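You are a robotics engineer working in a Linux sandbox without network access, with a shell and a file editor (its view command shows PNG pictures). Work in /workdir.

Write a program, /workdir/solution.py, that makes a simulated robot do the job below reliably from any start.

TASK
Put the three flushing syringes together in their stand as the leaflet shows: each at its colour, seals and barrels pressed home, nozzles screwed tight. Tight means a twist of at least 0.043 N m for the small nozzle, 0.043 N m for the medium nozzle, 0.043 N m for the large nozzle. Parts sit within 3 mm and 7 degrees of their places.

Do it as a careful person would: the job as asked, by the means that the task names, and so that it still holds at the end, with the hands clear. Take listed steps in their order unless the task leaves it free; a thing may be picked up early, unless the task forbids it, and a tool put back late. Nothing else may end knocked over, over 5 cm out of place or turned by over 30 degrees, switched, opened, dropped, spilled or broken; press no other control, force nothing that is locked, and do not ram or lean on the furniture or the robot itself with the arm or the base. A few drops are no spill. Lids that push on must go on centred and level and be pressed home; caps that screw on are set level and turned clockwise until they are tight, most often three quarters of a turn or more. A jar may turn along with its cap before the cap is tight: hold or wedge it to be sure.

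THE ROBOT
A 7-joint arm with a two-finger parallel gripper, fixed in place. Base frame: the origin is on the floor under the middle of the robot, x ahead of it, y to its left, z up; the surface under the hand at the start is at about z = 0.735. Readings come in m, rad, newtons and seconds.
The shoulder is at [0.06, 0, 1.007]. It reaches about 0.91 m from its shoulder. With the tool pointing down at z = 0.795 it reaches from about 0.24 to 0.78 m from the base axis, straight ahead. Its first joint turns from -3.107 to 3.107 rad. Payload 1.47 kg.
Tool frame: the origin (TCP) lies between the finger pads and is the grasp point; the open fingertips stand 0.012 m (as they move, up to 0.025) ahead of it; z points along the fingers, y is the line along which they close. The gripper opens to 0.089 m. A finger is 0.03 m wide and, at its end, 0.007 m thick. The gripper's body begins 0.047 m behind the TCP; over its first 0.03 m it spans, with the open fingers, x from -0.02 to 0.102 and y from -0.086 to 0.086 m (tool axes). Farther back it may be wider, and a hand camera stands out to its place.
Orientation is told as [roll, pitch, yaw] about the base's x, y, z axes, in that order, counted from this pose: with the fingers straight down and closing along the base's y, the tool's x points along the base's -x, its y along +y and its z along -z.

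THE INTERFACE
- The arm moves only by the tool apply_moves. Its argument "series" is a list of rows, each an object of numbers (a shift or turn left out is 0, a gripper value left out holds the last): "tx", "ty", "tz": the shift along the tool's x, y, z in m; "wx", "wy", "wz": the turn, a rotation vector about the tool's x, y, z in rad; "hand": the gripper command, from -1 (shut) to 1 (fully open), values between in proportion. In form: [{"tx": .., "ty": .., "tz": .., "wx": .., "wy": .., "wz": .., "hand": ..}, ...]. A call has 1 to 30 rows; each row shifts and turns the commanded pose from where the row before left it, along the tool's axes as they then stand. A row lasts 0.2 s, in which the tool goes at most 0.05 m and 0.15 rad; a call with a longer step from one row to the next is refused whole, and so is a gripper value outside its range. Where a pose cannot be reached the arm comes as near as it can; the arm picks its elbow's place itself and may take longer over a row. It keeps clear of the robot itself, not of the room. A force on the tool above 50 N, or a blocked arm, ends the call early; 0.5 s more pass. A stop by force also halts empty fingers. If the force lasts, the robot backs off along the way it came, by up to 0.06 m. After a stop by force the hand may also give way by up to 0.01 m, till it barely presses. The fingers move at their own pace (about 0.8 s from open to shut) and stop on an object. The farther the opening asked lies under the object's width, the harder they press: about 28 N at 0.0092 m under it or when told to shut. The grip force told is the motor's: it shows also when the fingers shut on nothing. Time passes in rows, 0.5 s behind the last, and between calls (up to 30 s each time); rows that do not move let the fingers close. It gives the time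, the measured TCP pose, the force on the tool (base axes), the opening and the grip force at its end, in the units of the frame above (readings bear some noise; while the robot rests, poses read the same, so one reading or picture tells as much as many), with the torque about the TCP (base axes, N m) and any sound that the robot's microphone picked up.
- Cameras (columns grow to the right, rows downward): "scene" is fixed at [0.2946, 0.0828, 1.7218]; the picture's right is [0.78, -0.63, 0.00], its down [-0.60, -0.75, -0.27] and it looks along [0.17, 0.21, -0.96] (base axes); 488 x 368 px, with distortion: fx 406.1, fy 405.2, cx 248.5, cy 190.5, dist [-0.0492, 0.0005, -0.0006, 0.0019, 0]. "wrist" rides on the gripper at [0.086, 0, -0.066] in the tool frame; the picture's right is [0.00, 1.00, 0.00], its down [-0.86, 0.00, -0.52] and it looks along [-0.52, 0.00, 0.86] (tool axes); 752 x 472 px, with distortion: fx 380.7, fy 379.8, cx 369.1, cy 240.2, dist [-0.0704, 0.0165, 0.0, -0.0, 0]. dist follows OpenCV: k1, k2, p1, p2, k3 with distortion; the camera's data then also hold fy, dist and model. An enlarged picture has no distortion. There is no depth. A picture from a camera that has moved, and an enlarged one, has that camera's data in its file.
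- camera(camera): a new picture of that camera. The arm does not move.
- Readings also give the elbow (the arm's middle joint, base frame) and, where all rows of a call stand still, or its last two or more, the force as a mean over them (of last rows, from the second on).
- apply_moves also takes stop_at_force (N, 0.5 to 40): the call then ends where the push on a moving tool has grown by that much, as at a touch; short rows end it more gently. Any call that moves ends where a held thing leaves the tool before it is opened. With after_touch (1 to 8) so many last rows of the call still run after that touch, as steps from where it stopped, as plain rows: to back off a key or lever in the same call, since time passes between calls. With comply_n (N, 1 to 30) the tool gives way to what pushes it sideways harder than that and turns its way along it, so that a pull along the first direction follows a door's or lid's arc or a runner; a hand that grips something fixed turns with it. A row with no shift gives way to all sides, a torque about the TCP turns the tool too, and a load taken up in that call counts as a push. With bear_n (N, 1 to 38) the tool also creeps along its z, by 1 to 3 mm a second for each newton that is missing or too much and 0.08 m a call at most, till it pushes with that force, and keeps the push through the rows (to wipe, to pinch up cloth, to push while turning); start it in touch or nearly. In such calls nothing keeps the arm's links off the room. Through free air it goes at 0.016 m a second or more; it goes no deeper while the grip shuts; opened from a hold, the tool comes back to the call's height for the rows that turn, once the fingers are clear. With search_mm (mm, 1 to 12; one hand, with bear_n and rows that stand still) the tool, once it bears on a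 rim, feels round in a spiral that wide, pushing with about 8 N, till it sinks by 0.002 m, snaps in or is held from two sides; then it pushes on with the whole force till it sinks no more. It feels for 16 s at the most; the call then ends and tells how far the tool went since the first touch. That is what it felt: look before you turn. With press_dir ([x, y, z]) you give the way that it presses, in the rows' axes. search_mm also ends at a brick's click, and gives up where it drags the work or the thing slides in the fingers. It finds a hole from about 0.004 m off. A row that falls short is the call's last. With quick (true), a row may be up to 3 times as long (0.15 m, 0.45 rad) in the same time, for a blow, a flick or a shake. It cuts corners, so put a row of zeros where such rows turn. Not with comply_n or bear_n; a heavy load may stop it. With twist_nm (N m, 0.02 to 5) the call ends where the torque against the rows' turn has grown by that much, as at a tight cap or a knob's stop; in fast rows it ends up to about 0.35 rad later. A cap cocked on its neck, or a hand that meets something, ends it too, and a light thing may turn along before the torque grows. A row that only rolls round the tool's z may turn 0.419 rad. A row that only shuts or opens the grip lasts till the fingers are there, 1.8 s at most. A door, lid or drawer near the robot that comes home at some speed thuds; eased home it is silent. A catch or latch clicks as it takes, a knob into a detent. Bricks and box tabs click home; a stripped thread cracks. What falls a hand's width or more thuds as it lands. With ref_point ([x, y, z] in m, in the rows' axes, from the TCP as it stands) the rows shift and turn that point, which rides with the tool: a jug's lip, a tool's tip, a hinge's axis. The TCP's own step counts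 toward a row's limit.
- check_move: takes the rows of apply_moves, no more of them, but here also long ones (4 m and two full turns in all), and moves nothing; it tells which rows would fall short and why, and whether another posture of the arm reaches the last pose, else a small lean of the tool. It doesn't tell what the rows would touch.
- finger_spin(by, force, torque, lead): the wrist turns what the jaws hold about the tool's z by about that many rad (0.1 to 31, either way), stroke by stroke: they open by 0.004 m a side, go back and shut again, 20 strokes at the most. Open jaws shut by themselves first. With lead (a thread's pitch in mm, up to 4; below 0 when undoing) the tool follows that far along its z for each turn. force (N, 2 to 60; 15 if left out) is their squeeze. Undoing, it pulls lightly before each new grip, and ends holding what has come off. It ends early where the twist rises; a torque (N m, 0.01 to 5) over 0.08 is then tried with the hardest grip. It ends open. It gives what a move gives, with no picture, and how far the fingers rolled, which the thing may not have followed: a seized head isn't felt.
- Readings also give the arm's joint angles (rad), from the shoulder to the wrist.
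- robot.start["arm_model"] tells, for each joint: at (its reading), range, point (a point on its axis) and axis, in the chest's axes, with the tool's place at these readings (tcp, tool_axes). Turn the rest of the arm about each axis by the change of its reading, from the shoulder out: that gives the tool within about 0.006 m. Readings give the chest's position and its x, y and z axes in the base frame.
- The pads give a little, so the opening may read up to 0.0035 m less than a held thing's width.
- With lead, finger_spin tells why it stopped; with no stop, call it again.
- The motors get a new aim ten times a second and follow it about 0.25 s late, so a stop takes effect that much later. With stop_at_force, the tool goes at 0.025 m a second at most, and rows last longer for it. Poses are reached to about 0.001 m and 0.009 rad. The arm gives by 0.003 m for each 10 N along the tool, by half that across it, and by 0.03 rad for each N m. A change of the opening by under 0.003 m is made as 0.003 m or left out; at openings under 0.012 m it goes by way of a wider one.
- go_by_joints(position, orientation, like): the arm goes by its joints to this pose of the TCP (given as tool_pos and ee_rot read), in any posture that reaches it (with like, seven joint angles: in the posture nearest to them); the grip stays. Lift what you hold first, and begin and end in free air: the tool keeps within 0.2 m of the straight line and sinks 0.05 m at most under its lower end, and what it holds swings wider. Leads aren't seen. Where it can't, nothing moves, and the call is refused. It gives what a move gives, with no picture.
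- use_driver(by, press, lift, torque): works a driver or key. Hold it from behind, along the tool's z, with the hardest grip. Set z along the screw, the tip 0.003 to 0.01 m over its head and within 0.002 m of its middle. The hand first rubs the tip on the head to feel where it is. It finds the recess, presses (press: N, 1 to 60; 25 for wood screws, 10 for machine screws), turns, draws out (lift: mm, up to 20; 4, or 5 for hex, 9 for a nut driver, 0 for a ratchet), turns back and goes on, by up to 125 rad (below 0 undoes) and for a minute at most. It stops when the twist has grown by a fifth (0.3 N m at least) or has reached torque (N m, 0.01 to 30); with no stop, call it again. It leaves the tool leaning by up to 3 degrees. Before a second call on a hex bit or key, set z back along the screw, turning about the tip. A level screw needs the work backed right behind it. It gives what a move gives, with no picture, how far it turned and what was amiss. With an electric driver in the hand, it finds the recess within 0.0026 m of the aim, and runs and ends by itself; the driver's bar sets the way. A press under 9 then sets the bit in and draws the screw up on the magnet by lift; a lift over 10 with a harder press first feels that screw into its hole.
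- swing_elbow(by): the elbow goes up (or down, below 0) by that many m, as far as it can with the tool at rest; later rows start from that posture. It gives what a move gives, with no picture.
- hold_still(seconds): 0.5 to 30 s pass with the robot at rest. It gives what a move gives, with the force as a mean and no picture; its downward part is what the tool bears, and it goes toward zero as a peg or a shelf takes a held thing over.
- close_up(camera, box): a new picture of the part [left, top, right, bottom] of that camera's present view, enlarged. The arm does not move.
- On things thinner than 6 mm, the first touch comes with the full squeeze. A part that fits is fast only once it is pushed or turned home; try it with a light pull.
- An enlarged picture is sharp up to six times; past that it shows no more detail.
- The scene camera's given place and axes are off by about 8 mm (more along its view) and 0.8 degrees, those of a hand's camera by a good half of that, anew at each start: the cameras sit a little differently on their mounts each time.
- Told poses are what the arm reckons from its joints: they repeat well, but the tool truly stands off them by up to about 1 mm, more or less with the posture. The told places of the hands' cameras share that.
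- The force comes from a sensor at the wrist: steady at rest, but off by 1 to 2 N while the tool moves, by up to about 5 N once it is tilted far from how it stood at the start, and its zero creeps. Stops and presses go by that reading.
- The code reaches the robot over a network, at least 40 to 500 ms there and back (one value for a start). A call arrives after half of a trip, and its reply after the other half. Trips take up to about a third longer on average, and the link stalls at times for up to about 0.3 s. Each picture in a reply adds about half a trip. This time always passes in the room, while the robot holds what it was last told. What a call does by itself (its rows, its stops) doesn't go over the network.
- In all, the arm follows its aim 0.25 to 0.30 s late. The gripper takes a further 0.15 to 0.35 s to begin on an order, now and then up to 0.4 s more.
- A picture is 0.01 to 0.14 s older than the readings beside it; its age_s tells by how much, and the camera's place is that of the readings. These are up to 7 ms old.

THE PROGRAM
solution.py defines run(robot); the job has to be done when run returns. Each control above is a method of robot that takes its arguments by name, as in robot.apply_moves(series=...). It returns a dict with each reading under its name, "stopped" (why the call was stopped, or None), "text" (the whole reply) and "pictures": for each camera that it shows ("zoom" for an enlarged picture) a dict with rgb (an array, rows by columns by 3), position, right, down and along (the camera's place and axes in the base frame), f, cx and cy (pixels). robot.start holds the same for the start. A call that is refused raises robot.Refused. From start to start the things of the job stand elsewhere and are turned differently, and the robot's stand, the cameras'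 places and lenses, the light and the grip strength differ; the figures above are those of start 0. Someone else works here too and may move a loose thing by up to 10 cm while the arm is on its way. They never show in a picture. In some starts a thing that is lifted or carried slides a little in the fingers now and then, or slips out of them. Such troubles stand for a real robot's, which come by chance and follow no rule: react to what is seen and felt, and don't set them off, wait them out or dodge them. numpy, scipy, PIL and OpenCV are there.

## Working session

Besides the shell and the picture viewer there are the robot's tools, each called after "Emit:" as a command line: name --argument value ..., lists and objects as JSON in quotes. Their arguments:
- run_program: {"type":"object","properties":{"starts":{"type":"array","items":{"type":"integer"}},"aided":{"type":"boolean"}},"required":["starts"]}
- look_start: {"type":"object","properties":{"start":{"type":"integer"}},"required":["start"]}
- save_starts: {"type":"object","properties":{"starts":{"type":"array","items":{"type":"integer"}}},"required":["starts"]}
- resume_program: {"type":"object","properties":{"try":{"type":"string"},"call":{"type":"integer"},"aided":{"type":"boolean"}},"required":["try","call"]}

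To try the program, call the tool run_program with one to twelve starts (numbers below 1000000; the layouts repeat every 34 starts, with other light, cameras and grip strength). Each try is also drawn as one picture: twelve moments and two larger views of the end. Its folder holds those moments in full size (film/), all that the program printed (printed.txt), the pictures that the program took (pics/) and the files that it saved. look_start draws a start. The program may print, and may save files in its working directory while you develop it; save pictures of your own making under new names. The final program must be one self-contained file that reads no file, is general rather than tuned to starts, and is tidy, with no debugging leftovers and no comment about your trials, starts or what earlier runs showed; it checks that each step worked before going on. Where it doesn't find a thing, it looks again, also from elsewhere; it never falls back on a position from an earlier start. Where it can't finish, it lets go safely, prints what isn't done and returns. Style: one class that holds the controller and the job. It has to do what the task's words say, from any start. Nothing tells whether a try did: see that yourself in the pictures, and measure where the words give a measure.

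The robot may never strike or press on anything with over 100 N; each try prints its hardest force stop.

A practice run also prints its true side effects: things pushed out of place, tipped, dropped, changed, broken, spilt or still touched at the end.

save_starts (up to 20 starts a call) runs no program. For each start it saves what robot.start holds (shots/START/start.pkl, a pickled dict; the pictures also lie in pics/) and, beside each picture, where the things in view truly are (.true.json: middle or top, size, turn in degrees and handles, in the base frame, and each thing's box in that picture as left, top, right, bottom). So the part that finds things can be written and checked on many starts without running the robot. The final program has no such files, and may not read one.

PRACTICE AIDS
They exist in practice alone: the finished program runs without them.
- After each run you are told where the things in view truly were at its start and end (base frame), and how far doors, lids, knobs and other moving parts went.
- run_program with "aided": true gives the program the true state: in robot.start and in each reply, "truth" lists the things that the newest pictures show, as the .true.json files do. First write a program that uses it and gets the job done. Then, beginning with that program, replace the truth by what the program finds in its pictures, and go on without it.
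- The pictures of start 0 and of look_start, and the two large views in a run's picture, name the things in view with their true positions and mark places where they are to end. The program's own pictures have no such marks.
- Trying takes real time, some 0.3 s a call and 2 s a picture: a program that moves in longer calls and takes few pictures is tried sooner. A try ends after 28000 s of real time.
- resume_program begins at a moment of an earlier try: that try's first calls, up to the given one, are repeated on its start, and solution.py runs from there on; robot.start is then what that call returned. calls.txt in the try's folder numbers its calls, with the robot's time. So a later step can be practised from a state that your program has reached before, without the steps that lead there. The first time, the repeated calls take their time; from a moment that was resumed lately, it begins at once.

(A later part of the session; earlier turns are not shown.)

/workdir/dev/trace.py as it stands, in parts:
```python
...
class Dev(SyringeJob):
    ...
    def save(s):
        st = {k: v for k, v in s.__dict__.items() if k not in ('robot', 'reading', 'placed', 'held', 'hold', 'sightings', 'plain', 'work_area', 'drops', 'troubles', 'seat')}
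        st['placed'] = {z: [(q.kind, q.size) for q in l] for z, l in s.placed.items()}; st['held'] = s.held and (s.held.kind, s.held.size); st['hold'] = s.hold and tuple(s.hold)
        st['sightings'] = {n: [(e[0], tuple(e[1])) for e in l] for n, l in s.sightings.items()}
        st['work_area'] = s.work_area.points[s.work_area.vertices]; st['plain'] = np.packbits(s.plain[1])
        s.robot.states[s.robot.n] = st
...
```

Emit:
run_program --starts '[20,21,22,23,24,25,26,27,28,29,30,31]'

```text
start 20: the program ran to its end; ended at 918 s after 675 calls; force stops 0; side effects: none; picture: runs/035_start20/film.png
truly, at the start (base frame, m): syringe stand middle [0.361, 0.336, 0.745], turned 5.0 degrees; small plunger middle [0.146, 0.545, 0.789], turned -29.0 degrees; medium plunger middle [0.11, 0.479, 0.795], turned -29.0 degrees; large plunger middle [0.183, 0.61, 0.801], turned -29.0 degrees; small seal middle [0.253, 0.571, 0.745], turned -29.0 degrees; small barrel middle [0.564, 0.074, 0.788], turned -41.0 degrees; small nozzle middle [0.555, 0.182, 0.758], turned -41.0 degrees; medium seal middle [0.216, 0.506, 0.745], turned -29.0 degrees; medium barrel middle [0.663, 0.187, 0.793], turned -41.0 degrees; medium nozzle middle [0.505, 0.125, 0.758], turned -41.0 degrees; large seal middle [0.18, 0.44, 0.745], turned -29.0 degrees; large barrel middle [0.613, 0.13, 0.8], turned -41.0 degrees; large nozzle middle [0.604, 0.238, 0.758], turned -41.0 degrees; barrel tray middle [0.585, 0.155, 0.739], turned -41.0 degrees
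truly, at the end (base frame, m): syringe stand middle [0.361, 0.336, 0.745], turned 5.0 degrees; small plunger middle [0.275, 0.335, 0.793], turned -58.0 degrees; medium plunger middle [0.359, 0.343, 0.799], turned -69.0 degrees; large plunger middle [0.444, 0.351, 0.805], turned -67.0 degrees; small seal middle [0.275, 0.335, 0.844], turned -48.0 degrees; small barrel middle [0.275, 0.335, 0.815], turned 2.0 degrees; small nozzle middle [0.275, 0.335, 0.874], turned 0.0 degrees; medium seal middle [0.359, 0.343, 0.855], turned -57.0 degrees; medium barrel middle [0.359, 0.343, 0.82], turned -14.0 degrees; medium nozzle middle [0.359, 0.343, 0.885], turned -8.0 degrees; large seal middle [0.444, 0.351, 0.868], turned -63.0 degrees; large barrel middle [0.444, 0.351, 0.827], turned -15.0 degrees; large nozzle middle [0.444, 0.351, 0.898], turned -20.0 degrees; plunger tray middle [0.181, 0.525, 0.739], turned -29.0 degrees; barrel tray middle [0.585, 0.155, 0.739], turned -41.0 degrees
All three syringes are put together.

start 21: the program ran to its end; ended at 770 s after 658 calls; force stops 0; side effects: none; picture: runs/035_start21/film.png
truly, at the start (base frame, m): syringe stand middle [0.392, 0.373, 0.745], turned 41.0 degrees; small plunger middle [0.208, 0.609, 0.789], turned -56.0 degrees; medium plunger middle [0.146, 0.567, 0.795], turned -56.0 degrees; large plunger middle [0.27, 0.651, 0.801], turned -56.0 degrees; small seal middle [0.315, 0.585, 0.745], turned -56.0 degrees; small barrel middle [0.577, 0.055, 0.788], turned -54.0 degrees; small nozzle middle [0.592, 0.162, 0.758], turned -54.0 degrees; medium seal middle [0.253, 0.543, 0.745], turned -56.0 degrees; medium barrel middle [0.698, 0.144, 0.793], turned -54.0 degrees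; medium nozzle middle [0.531, 0.118, 0.758], turned -54.0 degrees; large seal middle [0.191, 0.501, 0.745], turned -56.0 degrees; large barrel middle [0.638, 0.1, 0.8], turned -54.0 degrees; large nozzle middle [0.652, 0.207, 0.758], turned -54.0 degrees; plunger tray middle [0.231, 0.576, 0.739], turned -56.0 degrees; needle cup middle [-0.067, 0.672, 0.752], turned -45.0 degrees
truly, at the end (base frame, m): syringe stand middle [0.392, 0.373, 0.745], turned 41.0 degrees; small plunger middle [0.322, 0.323, 0.793], turned -86.0 degrees; medium plunger middle [0.386, 0.379, 0.799], turned -88.0 degrees; large plunger middle [0.451, 0.434, 0.805], turned -89.0 degrees; small seal middle [0.322, 0.323, 0.844], turned -76.0 degrees; small barrel middle [0.322, 0.323, 0.815], turned -13.0 degrees; small nozzle middle [0.322, 0.323, 0.874], turned -20.0 degrees; medium seal middle [0.386, 0.379, 0.855], turned -78.0 degrees; medium barrel middle [0.386, 0.379, 0.82], turned -18.0 degrees; medium nozzle middle [0.386, 0.379, 0.885], turned -19.0 degrees; large seal middle [0.451, 0.434, 0.868], turned -92.0 degrees; large barrel middle [0.451, 0.434, 0.827], turned -22.0 degrees; large nozzle middle [0.451, 0.434, 0.898], turned -32.0 degrees; plunger tray middle [0.231, 0.576, 0.739], turned -56.0 degrees
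Not done: the large syringe does not show in its place.

start 22: the program ran to its end; ended at 828 s after 655 calls; force stops 0; side effects: none; picture: runs/035_start22/film.png
truly, at the start (base frame, m): syringe stand middle [0.367, 0.324, 0.745], turned -173.0 degrees; small plunger middle [0.216, 0.592, 0.789], turned -42.0 degrees; medium plunger middle [0.166, 0.536, 0.795], turned -42.0 degrees; large plunger middle [0.266, 0.648, 0.801], turned -42.0 degrees; small seal middle [0.326, 0.594, 0.745], turned -42.0 degrees; small barrel middle [0.527, 0.098, 0.788], turned -53.0 degrees; small nozzle middle [0.541, 0.206, 0.758], turned -53.0 degrees; medium seal middle [0.275, 0.538, 0.745], turned -42.0 degrees; medium barrel middle [0.648, 0.188, 0.793], turned -53.0 degrees; medium nozzle middle [0.481, 0.161, 0.758], turned -53.0 degrees; large seal middle [0.225, 0.483, 0.745], turned -42.0 degrees; large barrel middle [0.588, 0.143, 0.8], turned -53.0 degrees; large nozzle middle [0.601, 0.25, 0.758], turned -53.0 degrees; barrel tray middle [0.565, 0.174, 0.739], turned -53.0 degrees
truly, at the end (base frame, m): syringe stand middle [0.367, 0.324, 0.745], turned -173.0 degrees; small plunger middle [0.451, 0.327, 0.793], turned -83.0 degrees; medium plunger middle [0.367, 0.315, 0.799], turned -80.0 degrees; large plunger middle [0.283, 0.305, 0.805], turned -63.0 degrees; small seal middle [0.451, 0.327, 0.844], turned -74.0 degrees; small barrel middle [0.451, 0.327, 0.815], turned -31.0 degrees; small nozzle middle [0.451, 0.327, 0.873], turned -41.0 degrees; medium seal middle [0.367, 0.315, 0.855], turned -70.0 degrees; medium barrel middle [0.367, 0.315, 0.82], turned -31.0 degrees; medium nozzle middle [0.367, 0.315,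 0.885], turned -32.0 degrees; large seal middle [0.283, 0.305, 0.868], turned -63.0 degrees; large barrel middle [0.283, 0.305, 0.827], turned -17.0 degrees; large nozzle middle [0.283, 0.305, 0.898], turned -27.0 degrees; barrel tray middle [0.565, 0.174, 0.739], turned -53.0 degrees; plunger tray middle [0.246, 0.565, 0.739], turned -42.0 degrees
All three syringes are put together.

start 23: the program ran to its end; ended at 834 s after 663 calls; force stops 0; side effects: none; picture: runs/035_start23/film.png
truly, at the start (base frame, m): syringe stand middle [0.479, 0.234, 0.745], turned -57.0 degrees; small plunger middle [0.257, 0.428, 0.789], turned -36.0 degrees; medium plunger middle [0.213, 0.367, 0.795], turned -36.0 degrees; large plunger middle [0.302, 0.488, 0.801], turned -36.0 degrees; small seal middle [0.366, 0.441, 0.745], turned -36.0 degrees; small barrel middle [0.673, 0.027, 0.788], turned -46.0 degrees; small nozzle middle [0.672, 0.135, 0.758], turned -46.0 degrees; medium seal middle [0.322, 0.38, 0.745], turned -36.0 degrees; medium barrel middle [0.78, 0.132, 0.793], turned -46.0 degrees; medium nozzle middle [0.618, 0.083, 0.758], turned -46.0 degrees; large seal middle [0.278, 0.32, 0.745], turned -36.0 degrees; large barrel middle [0.726, 0.08, 0.8], turned -46.0 degrees; large nozzle middle [0.725, 0.188, 0.758], turned -46.0 degrees; plunger tray middle [0.29, 0.404, 0.739], turned -36.0 degrees
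truly, at the end (base frame, m): syringe stand middle [0.479, 0.235, 0.745], turned -57.0 degrees; small plunger middle [0.438, 0.31, 0.793], turned -72.0 degrees; medium plunger middle [0.485, 0.239, 0.799], turned -74.0 degrees; large plunger middle [0.531, 0.168, 0.805], turned -90.0 degrees; small seal middle [0.438, 0.31, 0.844], turned -61.0 degrees; small barrel middle [0.438, 0.31, 0.815], turned -19.0 degrees; small nozzle middle [0.438, 0.31, 0.873], turned -90.0 degrees; medium seal middle [0.485, 0.239, 0.855], turned -61.0 degrees; medium barrel middle [0.485, 0.239, 0.82], turned -27.0 degrees; medium nozzle middle [0.485, 0.239, 0.885], turned -85.0 degrees; large seal middle [0.531, 0.168, 0.868], turned -78.0 degrees; large barrel middle [0.531, 0.168, 0.827], turned -36.0 degrees; large nozzle middle [0.531, 0.168, 0.898], turned -43.0 degrees; plunger tray middle [0.288, 0.408, 0.739], turned -36.0 degrees; barrel tray middle [0.7, 0.107, 0.739], turned -46.0 degrees
All three syringes are put together.

start 24: the program ran to its end; ended at 850 s after 688 calls; force stops 0; side effects: none; picture: runs/035_start24/film.png
truly, at the start (base frame, m): syringe stand middle [0.523, 0.285, 0.745], turned 165.0 degrees; small plunger middle [0.224, 0.476, 0.789], turned -50.0 degrees; medium plunger middle [0.167, 0.427, 0.795], turned -50.0 degrees; large plunger middle [0.281, 0.524, 0.801], turned -50.0 degrees; small seal middle [0.333, 0.463, 0.745], turned -50.0 degrees; small barrel middle [0.669, -0.008, 0.788], turned -41.0 degrees; small nozzle middle [0.659, 0.1, 0.758], turned -41.0 degrees; medium seal middle [0.276, 0.415, 0.745], turned -50.0 degrees; medium barrel middle [0.767, 0.106, 0.793], turned -41.0 degrees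; medium nozzle middle [0.61, 0.043, 0.758], turned -41.0 degrees; large seal middle [0.219, 0.366, 0.745], turned -50.0 degrees; large barrel middle [0.718, 0.049, 0.8], turned -41.0 degrees; large nozzle middle [0.708, 0.157, 0.758], turned -41.0 degrees; plunger tray middle [0.25, 0.445, 0.739], turned -50.0 degrees
truly, at the end (base frame, m): syringe stand middle [0.523, 0.285, 0.745], turned 165.0 degrees; small plunger middle [0.604, 0.255, 0.793], turned -96.0 degrees; medium plunger middle [0.521, 0.277, 0.799], turned -101.0 degrees; large plunger middle [0.438, 0.299, 0.805], turned -83.0 degrees; small seal middle [0.604, 0.255, 0.844], turned -81.0 degrees; small barrel middle [0.604, 0.255, 0.815], turned -17.0 degrees; small nozzle middle [0.604, 0.255, 0.873], turned -26.0 degrees; medium seal middle [0.521, 0.277, 0.855], turned -88.0 degrees; medium barrel middle [0.521, 0.277, 0.82], turned -26.0 degrees; medium nozzle middle [0.521, 0.277, 0.885], turned -21.0 degrees; large seal middle [0.438, 0.299, 0.868], turned -82.0 degrees; large barrel middle [0.438, 0.299, 0.827], turned -11.0 degrees; large nozzle middle [0.438, 0.299, 0.898], turned 3.0 degrees; plunger tray middle [0.25, 0.445, 0.739], turned -50.0 degrees
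Not done: the medium syringe does not show in its place.

start 25: the program ran to its end; ended at 672 s after 651 calls; force stops 0; side effects: none; picture: runs/035_start25/film.png
truly, at the start (base frame, m): syringe stand middle [0.428, 0.295, 0.745], turned -26.0 degrees; small plunger middle [0.231, 0.566, 0.789], turned -70.0 degrees; medium plunger middle [0.16, 0.541, 0.795], turned -70.0 degrees; large plunger middle [0.301, 0.592, 0.801], turned -70.0 degrees; small seal middle [0.328, 0.517, 0.745], turned -70.0 degrees; small barrel middle [0.576, 0.004, 0.788], turned -51.0 degrees; small nozzle middle [0.585, 0.111, 0.758], turned -51.0 degrees; medium seal middle [0.258, 0.491, 0.745], turned -70.0 degrees; medium barrel middle [0.692, 0.099, 0.793], turned -51.0 degrees; medium nozzle middle [0.527, 0.064, 0.758], turned -51.0 degrees; large seal middle [0.188, 0.465, 0.745], turned -70.0 degrees; large barrel middle [0.634, 0.051, 0.8], turned -51.0 degrees; large nozzle middle [0.643, 0.159, 0.758], turned -51.0 degrees; barrel tray middle [0.61, 0.081, 0.739], turned -51.0 degrees
truly, at the end (base frame, m): syringe stand middle [0.428, 0.295, 0.745], turned -26.0 degrees; small plunger middle [0.354, 0.339, 0.793], turned -111.0 degrees; medium plunger middle [0.43, 0.302, 0.799], turned -109.0 degrees; large plunger middle [0.507, 0.265, 0.805], turned -112.0 degrees; small seal middle [0.354, 0.339, 0.844], turned -93.0 degrees; small barrel middle [0.354, 0.339, 0.815], turned -12.0 degrees; small nozzle middle [0.354, 0.339, 0.873], turned -18.0 degrees; medium seal middle [0.43, 0.302, 0.855], turned -97.0 degrees; medium barrel middle [0.43, 0.302, 0.82], turned -19.0 degrees; medium nozzle middle [0.43, 0.302, 0.885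], turned -14.0 degrees; large seal middle [0.507, 0.265, 0.868], turned -120.0 degrees; large barrel middle [0.507, 0.265, 0.827], turned -30.0 degrees; large nozzle middle [0.507, 0.265, 0.898], turned -40.0 degrees; barrel tray middle [0.61, 0.081, 0.739], turned -51.0 degrees; plunger tray middle [0.244, 0.529, 0.739], turned -70.0 degrees
All three syringes are put together.

start 26: the program ran to its end; ended at 701 s after 682 calls; force stops 0; side effects: none; picture: runs/035_start26/film.png
truly, at the start (base frame, m): syringe stand middle [0.498, 0.345, 0.745], turned -39.0 degrees; small plunger middle [0.273, 0.606, 0.789], turned -56.0 degrees; medium plunger middle [0.211, 0.563, 0.795], turned -56.0 degrees; large plunger middle [0.335, 0.648, 0.801], turned -56.0 degrees; small seal middle [0.38, 0.582, 0.745], turned -56.0 degrees; small barrel middle [0.68, 0.083, 0.788], turned -45.0 degrees; small nozzle middle [0.678, 0.191, 0.758], turned -45.0 degrees; medium seal middle [0.318, 0.54, 0.745], turned -56.0 degrees; medium barrel middle [0.786, 0.189, 0.793], turned -45.0 degrees; medium nozzle middle [0.625, 0.138, 0.758], turned -45.0 degrees; large seal middle [0.257, 0.497, 0.745], turned -56.0 degrees; large barrel middle [0.733, 0.136, 0.8], turned -45.0 degrees; large nozzle middle [0.731, 0.244, 0.758], turned -45.0 degrees
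truly, at the end (base frame, m): syringe stand middle [0.498, 0.345, 0.745], turned -39.0 degrees; small plunger middle [0.436, 0.404, 0.793], turned -89.0 degrees; medium plunger middle [0.502, 0.351, 0.799], turned -92.0 degrees; large plunger middle [0.568, 0.298, 0.805], turned -88.0 degrees; small seal middle [0.436, 0.404, 0.844], turned -78.0 degrees; small barrel middle [0.436, 0.404, 0.815], turned -16.0 degrees; small nozzle middle [0.436, 0.404, 0.874], turned 4.0 degrees; medium seal middle [0.502, 0.351, 0.855], turned -81.0 degrees; medium barrel middle [0.502, 0.351, 0.82], turned -20.0 degrees; medium nozzle middle [0.502, 0.351, 0.885], turned -20.0 degrees; large seal middle [0.568, 0.298, 0.868], turned -91.0 degrees; large barrel middle [0.568, 0.298, 0.827], turned -23.0 degrees; large nozzle middle [0.568, 0.298, 0.898], turned -28.0 degrees
Not done: the medium syringe does not show in its place.

start 27: the program ran to its end; ended at 763 s after 659 calls; force stops 0; side effects: none; picture: runs/035_start27/film.png
truly, at the start (base frame, m): syringe stand middle [0.437, 0.294, 0.745], turned 108.0 degrees; small plunger middle [0.168, 0.506, 0.789], turned -32.0 degrees; medium plunger middle [0.129, 0.442, 0.795], turned -32.0 degrees; large plunger middle [0.208, 0.57, 0.801], turned -32.0 degrees; small seal middle [0.276, 0.527, 0.745], turned -32.0 degrees; small barrel middle [0.611, 0.033, 0.788], turned -49.0 degrees; small nozzle middle [0.616, 0.141, 0.758], turned -49.0 degrees; medium seal middle [0.236, 0.464, 0.745], turned -32.0 degrees; medium barrel middle [0.724, 0.131, 0.793], turned -49.0 degrees; medium nozzle middle [0.56, 0.091, 0.758], turned -49.0 degrees; large seal middle [0.197, 0.4, 0.745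], turned -32.0 degrees; large barrel middle [0.668, 0.082, 0.8], turned -49.0 degrees; large nozzle middle [0.673, 0.19, 0.758], turned -49.0 degrees; plunger tray middle [0.202, 0.485, 0.739], turned -32.0 degrees; leaflet middle [0.617, 0.582, 0.868], turned -46.0 degrees
truly, at the end (base frame, m): syringe stand middle [0.437, 0.294, 0.745], turned 108.0 degrees; small plunger middle [0.454, 0.21, 0.793], turned -86.0 degrees; medium plunger middle [0.429, 0.292, 0.799], turned -78.0 degrees; large plunger middle [0.403, 0.372, 0.805], turned -63.0 degrees; small seal middle [0.454, 0.21, 0.844], turned -75.0 degrees; small barrel middle [0.454, 0.21, 0.815], turned -30.0 degrees; small nozzle middle [0.455, 0.211, 0.874], turned -36.0 degrees; medium seal middle [0.429, 0.292, 0.855], turned -63.0 degrees; medium barrel middle [0.429, 0.292, 0.82], turned -25.0 degrees; medium nozzle middle [0.429, 0.292, 0.885], turned -12.0 degrees; large seal middle [0.403, 0.372, 0.868], turned -59.0 degrees; large barrel middle [0.403, 0.372, 0.827], turned -13.0 degrees; large nozzle middle [0.403, 0.372, 0.898], turned -20.0 degrees; plunger tray middle [0.202, 0.485, 0.739], turned -32.0 degrees; barrel tray middle [0.643, 0.111, 0.739], turned -49.0 degrees
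All three syringes are put together.

start 28: the program ran to its end; ended at 762 s after 660 calls; force stops 0; side effects: none; picture: runs/035_start28/film.png
truly, at the start (base frame, m): syringe stand middle [0.506, 0.421, 0.745], turned -91.0 degrees; small plunger middle [0.244, 0.579, 0.789], turned -29.0 degrees; medium plunger middle [0.208, 0.514, 0.795], turned -29.0 degrees; large plunger middle [0.28, 0.645, 0.801], turned -29.0 degrees; small seal middle [0.35, 0.606, 0.745], turned -29.0 degrees; small barrel middle [0.673, 0.107, 0.788], turned -53.0 degrees; small nozzle middle [0.686, 0.214, 0.758], turned -53.0 degrees; medium seal middle [0.314, 0.541, 0.745], turned -29.0 degrees; medium barrel middle [0.793, 0.197, 0.793], turned -53.0 degrees; medium nozzle middle [0.626, 0.169, 0.758], turned -53.0 degrees; large seal middle [0.278, 0.475, 0.745], turned -29.0 degrees; large barrel middle [0.733, 0.152, 0.8], turned -53.0 degrees; large nozzle middle [0.746, 0.26, 0.758], turned -53.0 degrees; plunger tray middle [0.279, 0.56, 0.739], turned -29.0 degrees
truly, at the end (base frame, m): syringe stand middle [0.506, 0.421, 0.745], turned -91.0 degrees; small plunger middle [0.515, 0.505, 0.793], turned -65.0 degrees; medium plunger middle [0.513, 0.421, 0.799], turned -66.0 degrees; large plunger middle [0.512, 0.335, 0.805], turned -69.0 degrees; small seal middle [0.515, 0.505, 0.844], turned -55.0 degrees; small barrel middle [0.515, 0.505, 0.815], turned -25.0 degrees; small nozzle middle [0.515, 0.505, 0.873], turned -32.0 degrees; medium seal middle [0.513, 0.421, 0.855], turned -59.0 degrees; medium barrel middle [0.513, 0.421, 0.82], turned -31.0 degrees; medium nozzle middle [0.513, 0.421, 0.885], turned -33.0 degrees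; large seal middle [0.512, 0.335, 0.868], turned -63.0 degrees; large barrel middle [0.512, 0.335, 0.827], turned -35.0 degrees; large nozzle middle [0.512, 0.335, 0.898], turned -41.0 degrees; plunger tray middle [0.279, 0.56, 0.739], turned -29.0 degrees
Not done: the medium syringe does not show in its place.

start 29: the program ran to its end; ended at 761 s after 672 calls; force stops 0; side effects: none; picture: runs/035_start29/film.png
truly, at the start (base frame, m): syringe stand middle [0.44, 0.417, 0.745], turned -124.0 degrees; small plunger middle [0.276, 0.603, 0.789], turned -34.0 degrees; medium plunger middle [0.234, 0.54, 0.795], turned -34.0 degrees; large plunger middle [0.317, 0.665, 0.801], turned -34.0 degrees; small seal middle [0.384, 0.621, 0.745], turned -34.0 degrees; small barrel middle [0.591, 0.153, 0.788], turned -61.0 degrees; small nozzle middle [0.619, 0.257, 0.758], turned -61.0 degrees; medium seal middle [0.342, 0.558, 0.745], turned -34.0 degrees; medium barrel middle [0.723, 0.226, 0.793], turned -61.0 degrees; medium nozzle middle [0.554, 0.221, 0.758], turned -61.0 degrees; large seal middle [0.301, 0.496, 0.745], turned -34.0 degrees; large barrel middle [0.657, 0.189, 0.8], turned -61.0 degrees; large nozzle middle [0.685, 0.294, 0.758], turned -61.0 degrees; plunger tray middle [0.309, 0.58, 0.739], turned -34.0 degrees; needle cup middle [0.039, 0.707, 0.752], turned -45.0 degrees
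truly, at the end (base frame, m): syringe stand middle [0.44, 0.417, 0.745], turned -124.0 degrees; small plunger middle [0.494, 0.483, 0.793], turned -68.0 degrees; medium plunger middle [0.446, 0.412, 0.799], turned -60.0 degrees; large plunger middle [0.399, 0.341, 0.805], turned -54.0 degrees; small seal middle [0.494, 0.483, 0.844], turned -60.0 degrees; small barrel middle [0.494, 0.483, 0.815], turned -41.0 degrees; small nozzle middle [0.494, 0.483, 0.874], turned -47.0 degrees; medium seal middle [0.446, 0.412, 0.855], turned -51.0 degrees; medium barrel middle [0.446, 0.412, 0.82], turned -36.0 degrees; medium nozzle middle [0.446, 0.412, 0.885], turned -41.0 degrees; large seal middle [0.399, 0.341, 0.868], turned -49.0 degrees; large barrel middle [0.399, 0.341, 0.827], turned -30.0 degrees; large nozzle middle [0.399, 0.341, 0.898], turned -37.0 degrees; plunger tray middle [0.309, 0.58, 0.739], turned -34.0 degrees
Not done: the small syringe does not show in its place; the medium syringe does not show in its place.

start 30: the program ran to its end; ended at 1016 s after 668 calls; force stops 0; side effects: none; picture: runs/035_start30/film.png
truly, at the start (base frame, m): syringe stand middle [0.53, 0.314, 0.745], turned 71.0 degrees; small plunger middle [0.317, 0.5, 0.789], turned -59.0 degrees; medium plunger middle [0.253, 0.461, 0.795], turned -59.0 degrees; large plunger middle [0.381, 0.538, 0.801], turned -59.0 degrees; small seal middle [0.422, 0.47, 0.745], turned -59.0 degrees; small barrel middle [0.73, 0.004, 0.788], turned -28.0 degrees; small nozzle middle [0.696, 0.107, 0.758], turned -28.0 degrees; medium seal middle [0.358, 0.431, 0.745], turned -59.0 degrees; medium barrel middle [0.801, 0.136, 0.793], turned -28.0 degrees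; medium nozzle middle [0.661, 0.041, 0.758], turned -28.0 degrees; large seal middle [0.294, 0.393, 0.745], turned -59.0 degrees; large barrel middle [0.765, 0.07, 0.8], turned -28.0 degrees; large nozzle middle [0.732, 0.173, 0.758], turned -28.0 degrees; plunger tray middle [0.337, 0.466, 0.739], turned -59.0 degrees; needle cup middle [0.075, 0.601, 0.752], turned -45.0 degrees; line eye middle [0.032, 0.64, 0.754], turned -45.0 degrees
truly, at the end (base frame, m): syringe stand middle [0.53, 0.314, 0.745], turned 71.0 degrees; small plunger middle [0.495, 0.236, 0.793], turned -101.0 degrees; medium plunger middle [0.522, 0.317, 0.799], turned -96.0 degrees; large plunger middle [0.548, 0.396, 0.805], turned -78.0 degrees; small seal middle [0.495, 0.236, 0.844], turned -88.0 degrees; small barrel middle [0.495, 0.236, 0.815], turned -5.0 degrees; small nozzle middle [0.495, 0.236, 0.873], turned -14.0 degrees; medium seal middle [0.522, 0.317, 0.855], turned -86.0 degrees; medium barrel middle [0.522, 0.317, 0.82], turned -8.0 degrees; medium nozzle middle [0.522, 0.317, 0.885], turned 2.0 degrees; large seal middle [0.548, 0.396, 0.868], turned -76.0 degrees; large barrel middle [0.548, 0.396, 0.827], turned 3.0 degrees; large nozzle middle [0.548, 0.396, 0.898], turned -5.0 degrees; plunger tray middle [0.337, 0.466, 0.739], turned -59.0 degrees
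All three syringes are put together.

start 31: the program ran to its end; ended at 958 s after 670 calls; force stops 0; side effects: none; picture: runs/035_start31/film.png
truly, at the start (base frame, m): syringe stand middle [0.35, 0.333, 0.745], turned 80.0 degrees; small plunger middle [0.162, 0.565, 0.789], turned -49.0 degrees; medium plunger middle [0.105, 0.516, 0.795], turned -49.0 degrees; large plunger middle [0.219, 0.614, 0.801], turned -49.0 degrees; small seal middle [0.271, 0.553, 0.745], turned -49.0 degrees; small barrel middle [0.52, -0.031, 0.788], turned -48.0 degrees; small nozzle middle [0.524, 0.077, 0.758], turned -48.0 degrees; medium seal middle [0.214, 0.504, 0.745], turned -49.0 degrees; medium barrel middle [0.632, 0.069, 0.793], turned -48.0 degrees; medium nozzle middle [0.468, 0.027, 0.758], turned -48.0 degrees; large seal middle [0.157, 0.455, 0.745], turned -49.0 degrees; large barrel middle [0.576, 0.019, 0.8], turned -48.0 degrees; large nozzle middle [0.58, 0.127, 0.758], turned -48.0 degrees; barrel tray middle [0.551, 0.047, 0.739], turned -48.0 degrees
truly, at the end (base frame, m): syringe stand middle [0.35, 0.333, 0.745], turned 80.0 degrees; small plunger middle [0.326, 0.25, 0.793], turned -90.0 degrees; medium plunger middle [0.341, 0.335, 0.799], turned -89.0 degrees; large plunger middle [0.355, 0.417, 0.805], turned -75.0 degrees; small seal middle [0.326, 0.25, 0.844], turned -78.0 degrees; small barrel middle [0.326, 0.25, 0.815], turned -6.0 degrees; small nozzle middle [0.327, 0.25, 0.873], turned -16.0 degrees; medium seal middle [0.341, 0.335, 0.855], turned -78.0 degrees; medium barrel middle [0.341, 0.335, 0.82], turned -11.0 degrees; medium nozzle middle [0.341, 0.335, 0.885], turned -7.0 degrees; large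 seal middle [0.355, 0.417, 0.868], turned -77.0 degrees; large barrel middle [0.355, 0.417, 0.827], turned 1.0 degrees; large nozzle middle [0.355, 0.417, 0.898], turned -9.0 degrees; plunger tray middle [0.188, 0.535, 0.739], turned -49.0 degrees; leaflet middle [0.636, 0.5, 0.868], turned -44.0 degrees
All three syringes are put together.
```

```bash
cd /workdir; cmp solution.py dev/core.py && echo same; ls runs/035_start21 runs/035_start21/pics | tail -22; tail -12 runs/035_start21/calls.txt | cut -c1-220; cat dev/mk.py; cat dev/ed.py
```

```text
same
653_wrist.json
653_wrist.png
663_wrist.json
663_wrist.png
666_wrist.json
666_wrist.png
677_wrist.json
677_wrist.png
680_wrist.json
680_wrist.png
706_wrist.json
706_wrist.png
707_zoom.json
707_zoom.png
708_wrist.json
708_wrist.png
709_zoom.json
709_zoom.png
710_wrist.json
710_wrist.png
711_zoom.json
711_zoom.png
647 758.2 s apply_moves
648 759.1 s apply_moves
649 760.4 s apply_moves
650 761.6 s apply_moves
651 763.7 s apply_moves
652 767.8 s go_by_joints
653 768.0 s camera
654 768.3 s close_up
655 768.5 s camera
656 768.9 s close_up
657 769.2 s camera
658 769.4 s close_up
"""python3 dev/mk.py [-r run call] [-x extra.py] : builds solution.py = core + tracing (+ resume state, + experiment)"""
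import sys, pickle, base64
a = sys.argv[1:]
src = open('/workdir/dev/core.py').read() + open('/workdir/dev/trace.py').read()
if '-r' in a:
    i = a.index('-r'); st = pickle.load(open(f'/workdir/runs/{a[i+1]}/log.pkl', 'rb'))['states']
    n = int(a[i+2]); s = st[n]
    src += f"\nRESUME = ({n}, pickle.loads(__import__('base64').b64decode({base64.b64encode(pickle.dumps(s))!r})))\n"
if '-x' in a: src += open(a[a.index('-x') + 1]).read()
open('/workdir/solution.py', 'w').write(src)
compile(src, 's', 'exec')
"""tiny edit helper: from ed import *; rep(...); save()"""
P = '/workdir/dev/core.py'
S = [open(P).read()]
def rep(a, b, n=1):
    assert S[0].count(a) == n, (S[0].count(a), a)
    S[0] = S[0].replace(a, b)
def fn(name, new):
    """replaces a whole method (with its decorator)"""
    import re
    m = re.search(r'(    @\w+\n)?    def %s\(.*?\n(?=\n    (@|def |# ---)|\n\ndef )' % name, S[0], re.S)
    S[0] = S[0][:m.start()] + new.lstrip('\n') + S[0][m.end():]
def save():
    compile(S[0], 'core', 'exec'); open(P, 'w').write(S[0])
```

View /workdir/runs/035_start29/film.png

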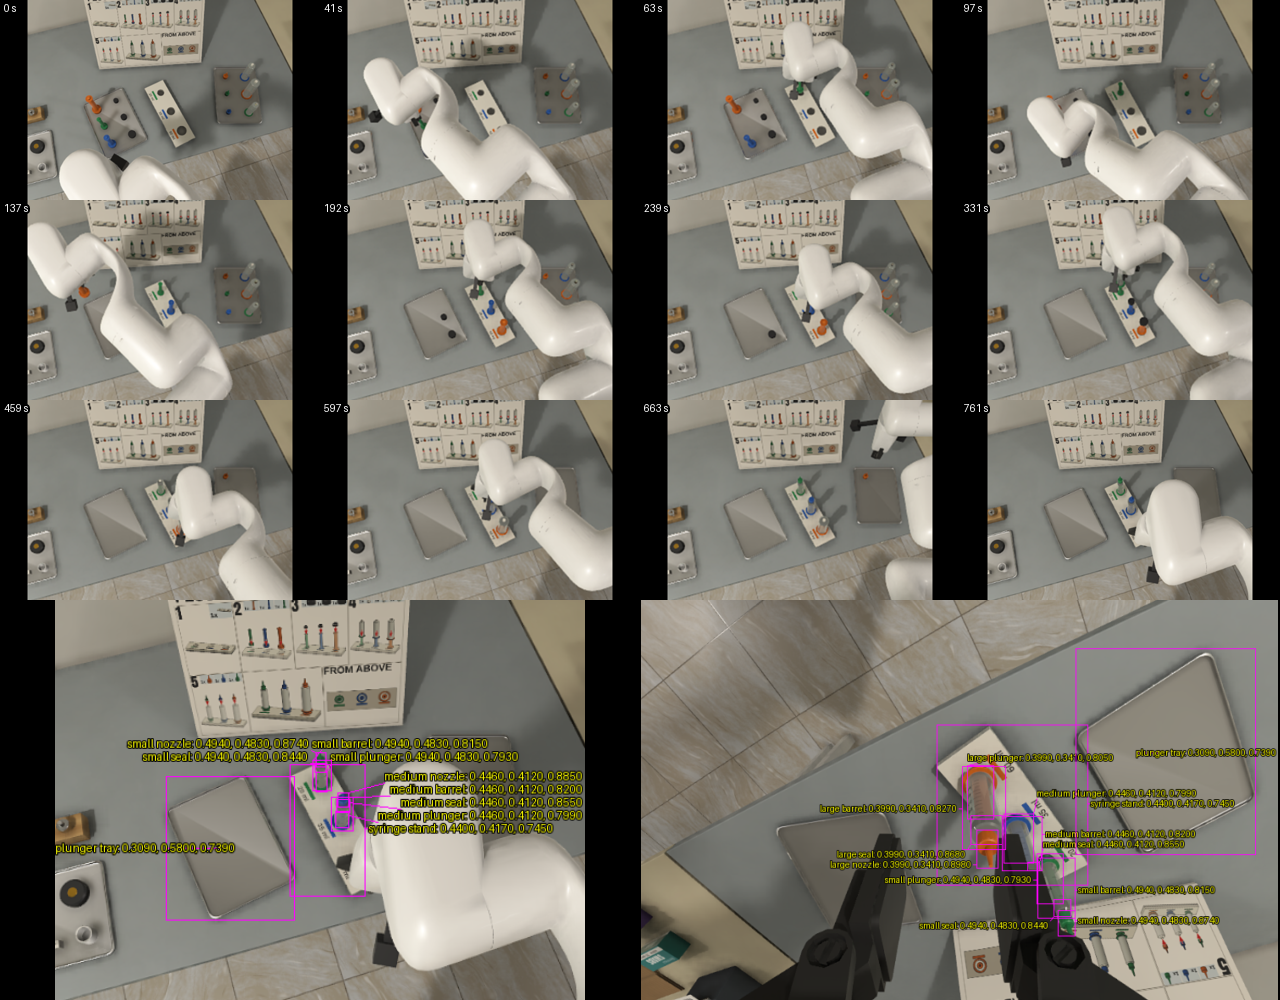

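```bash
cd /workdir; python3 - <<'E'
import glob
from PIL import Image, ImageDraw
rows=[]
for s in (21,24,26,28):
    z=sorted(glob.glob(f'runs/035_start{s}/pics/*_zoom.png'))[-3:]
    w=sorted(glob.glob(f'runs/035_start{s}/pics/*_wrist.png'))[-1]
    rows.append((s,[w]+z))
im=Image.new('RGB',(1380,4*300))
for r,(s,fs) in enumerate(rows):
    x=0
    for f in fs:
        i=Image.open(f).convert('RGB'); i.thumbnail((478 if 'wrist' in f else 300,300)); im.paste(i,(x,r*300)); x+=480 if 'wrist' in f else 300
    ImageDraw.Draw(im).text((4,r*300+4),str(s),fill='yellow')
im.save('dev/last035.png')
E
```

```text
(no output)
```

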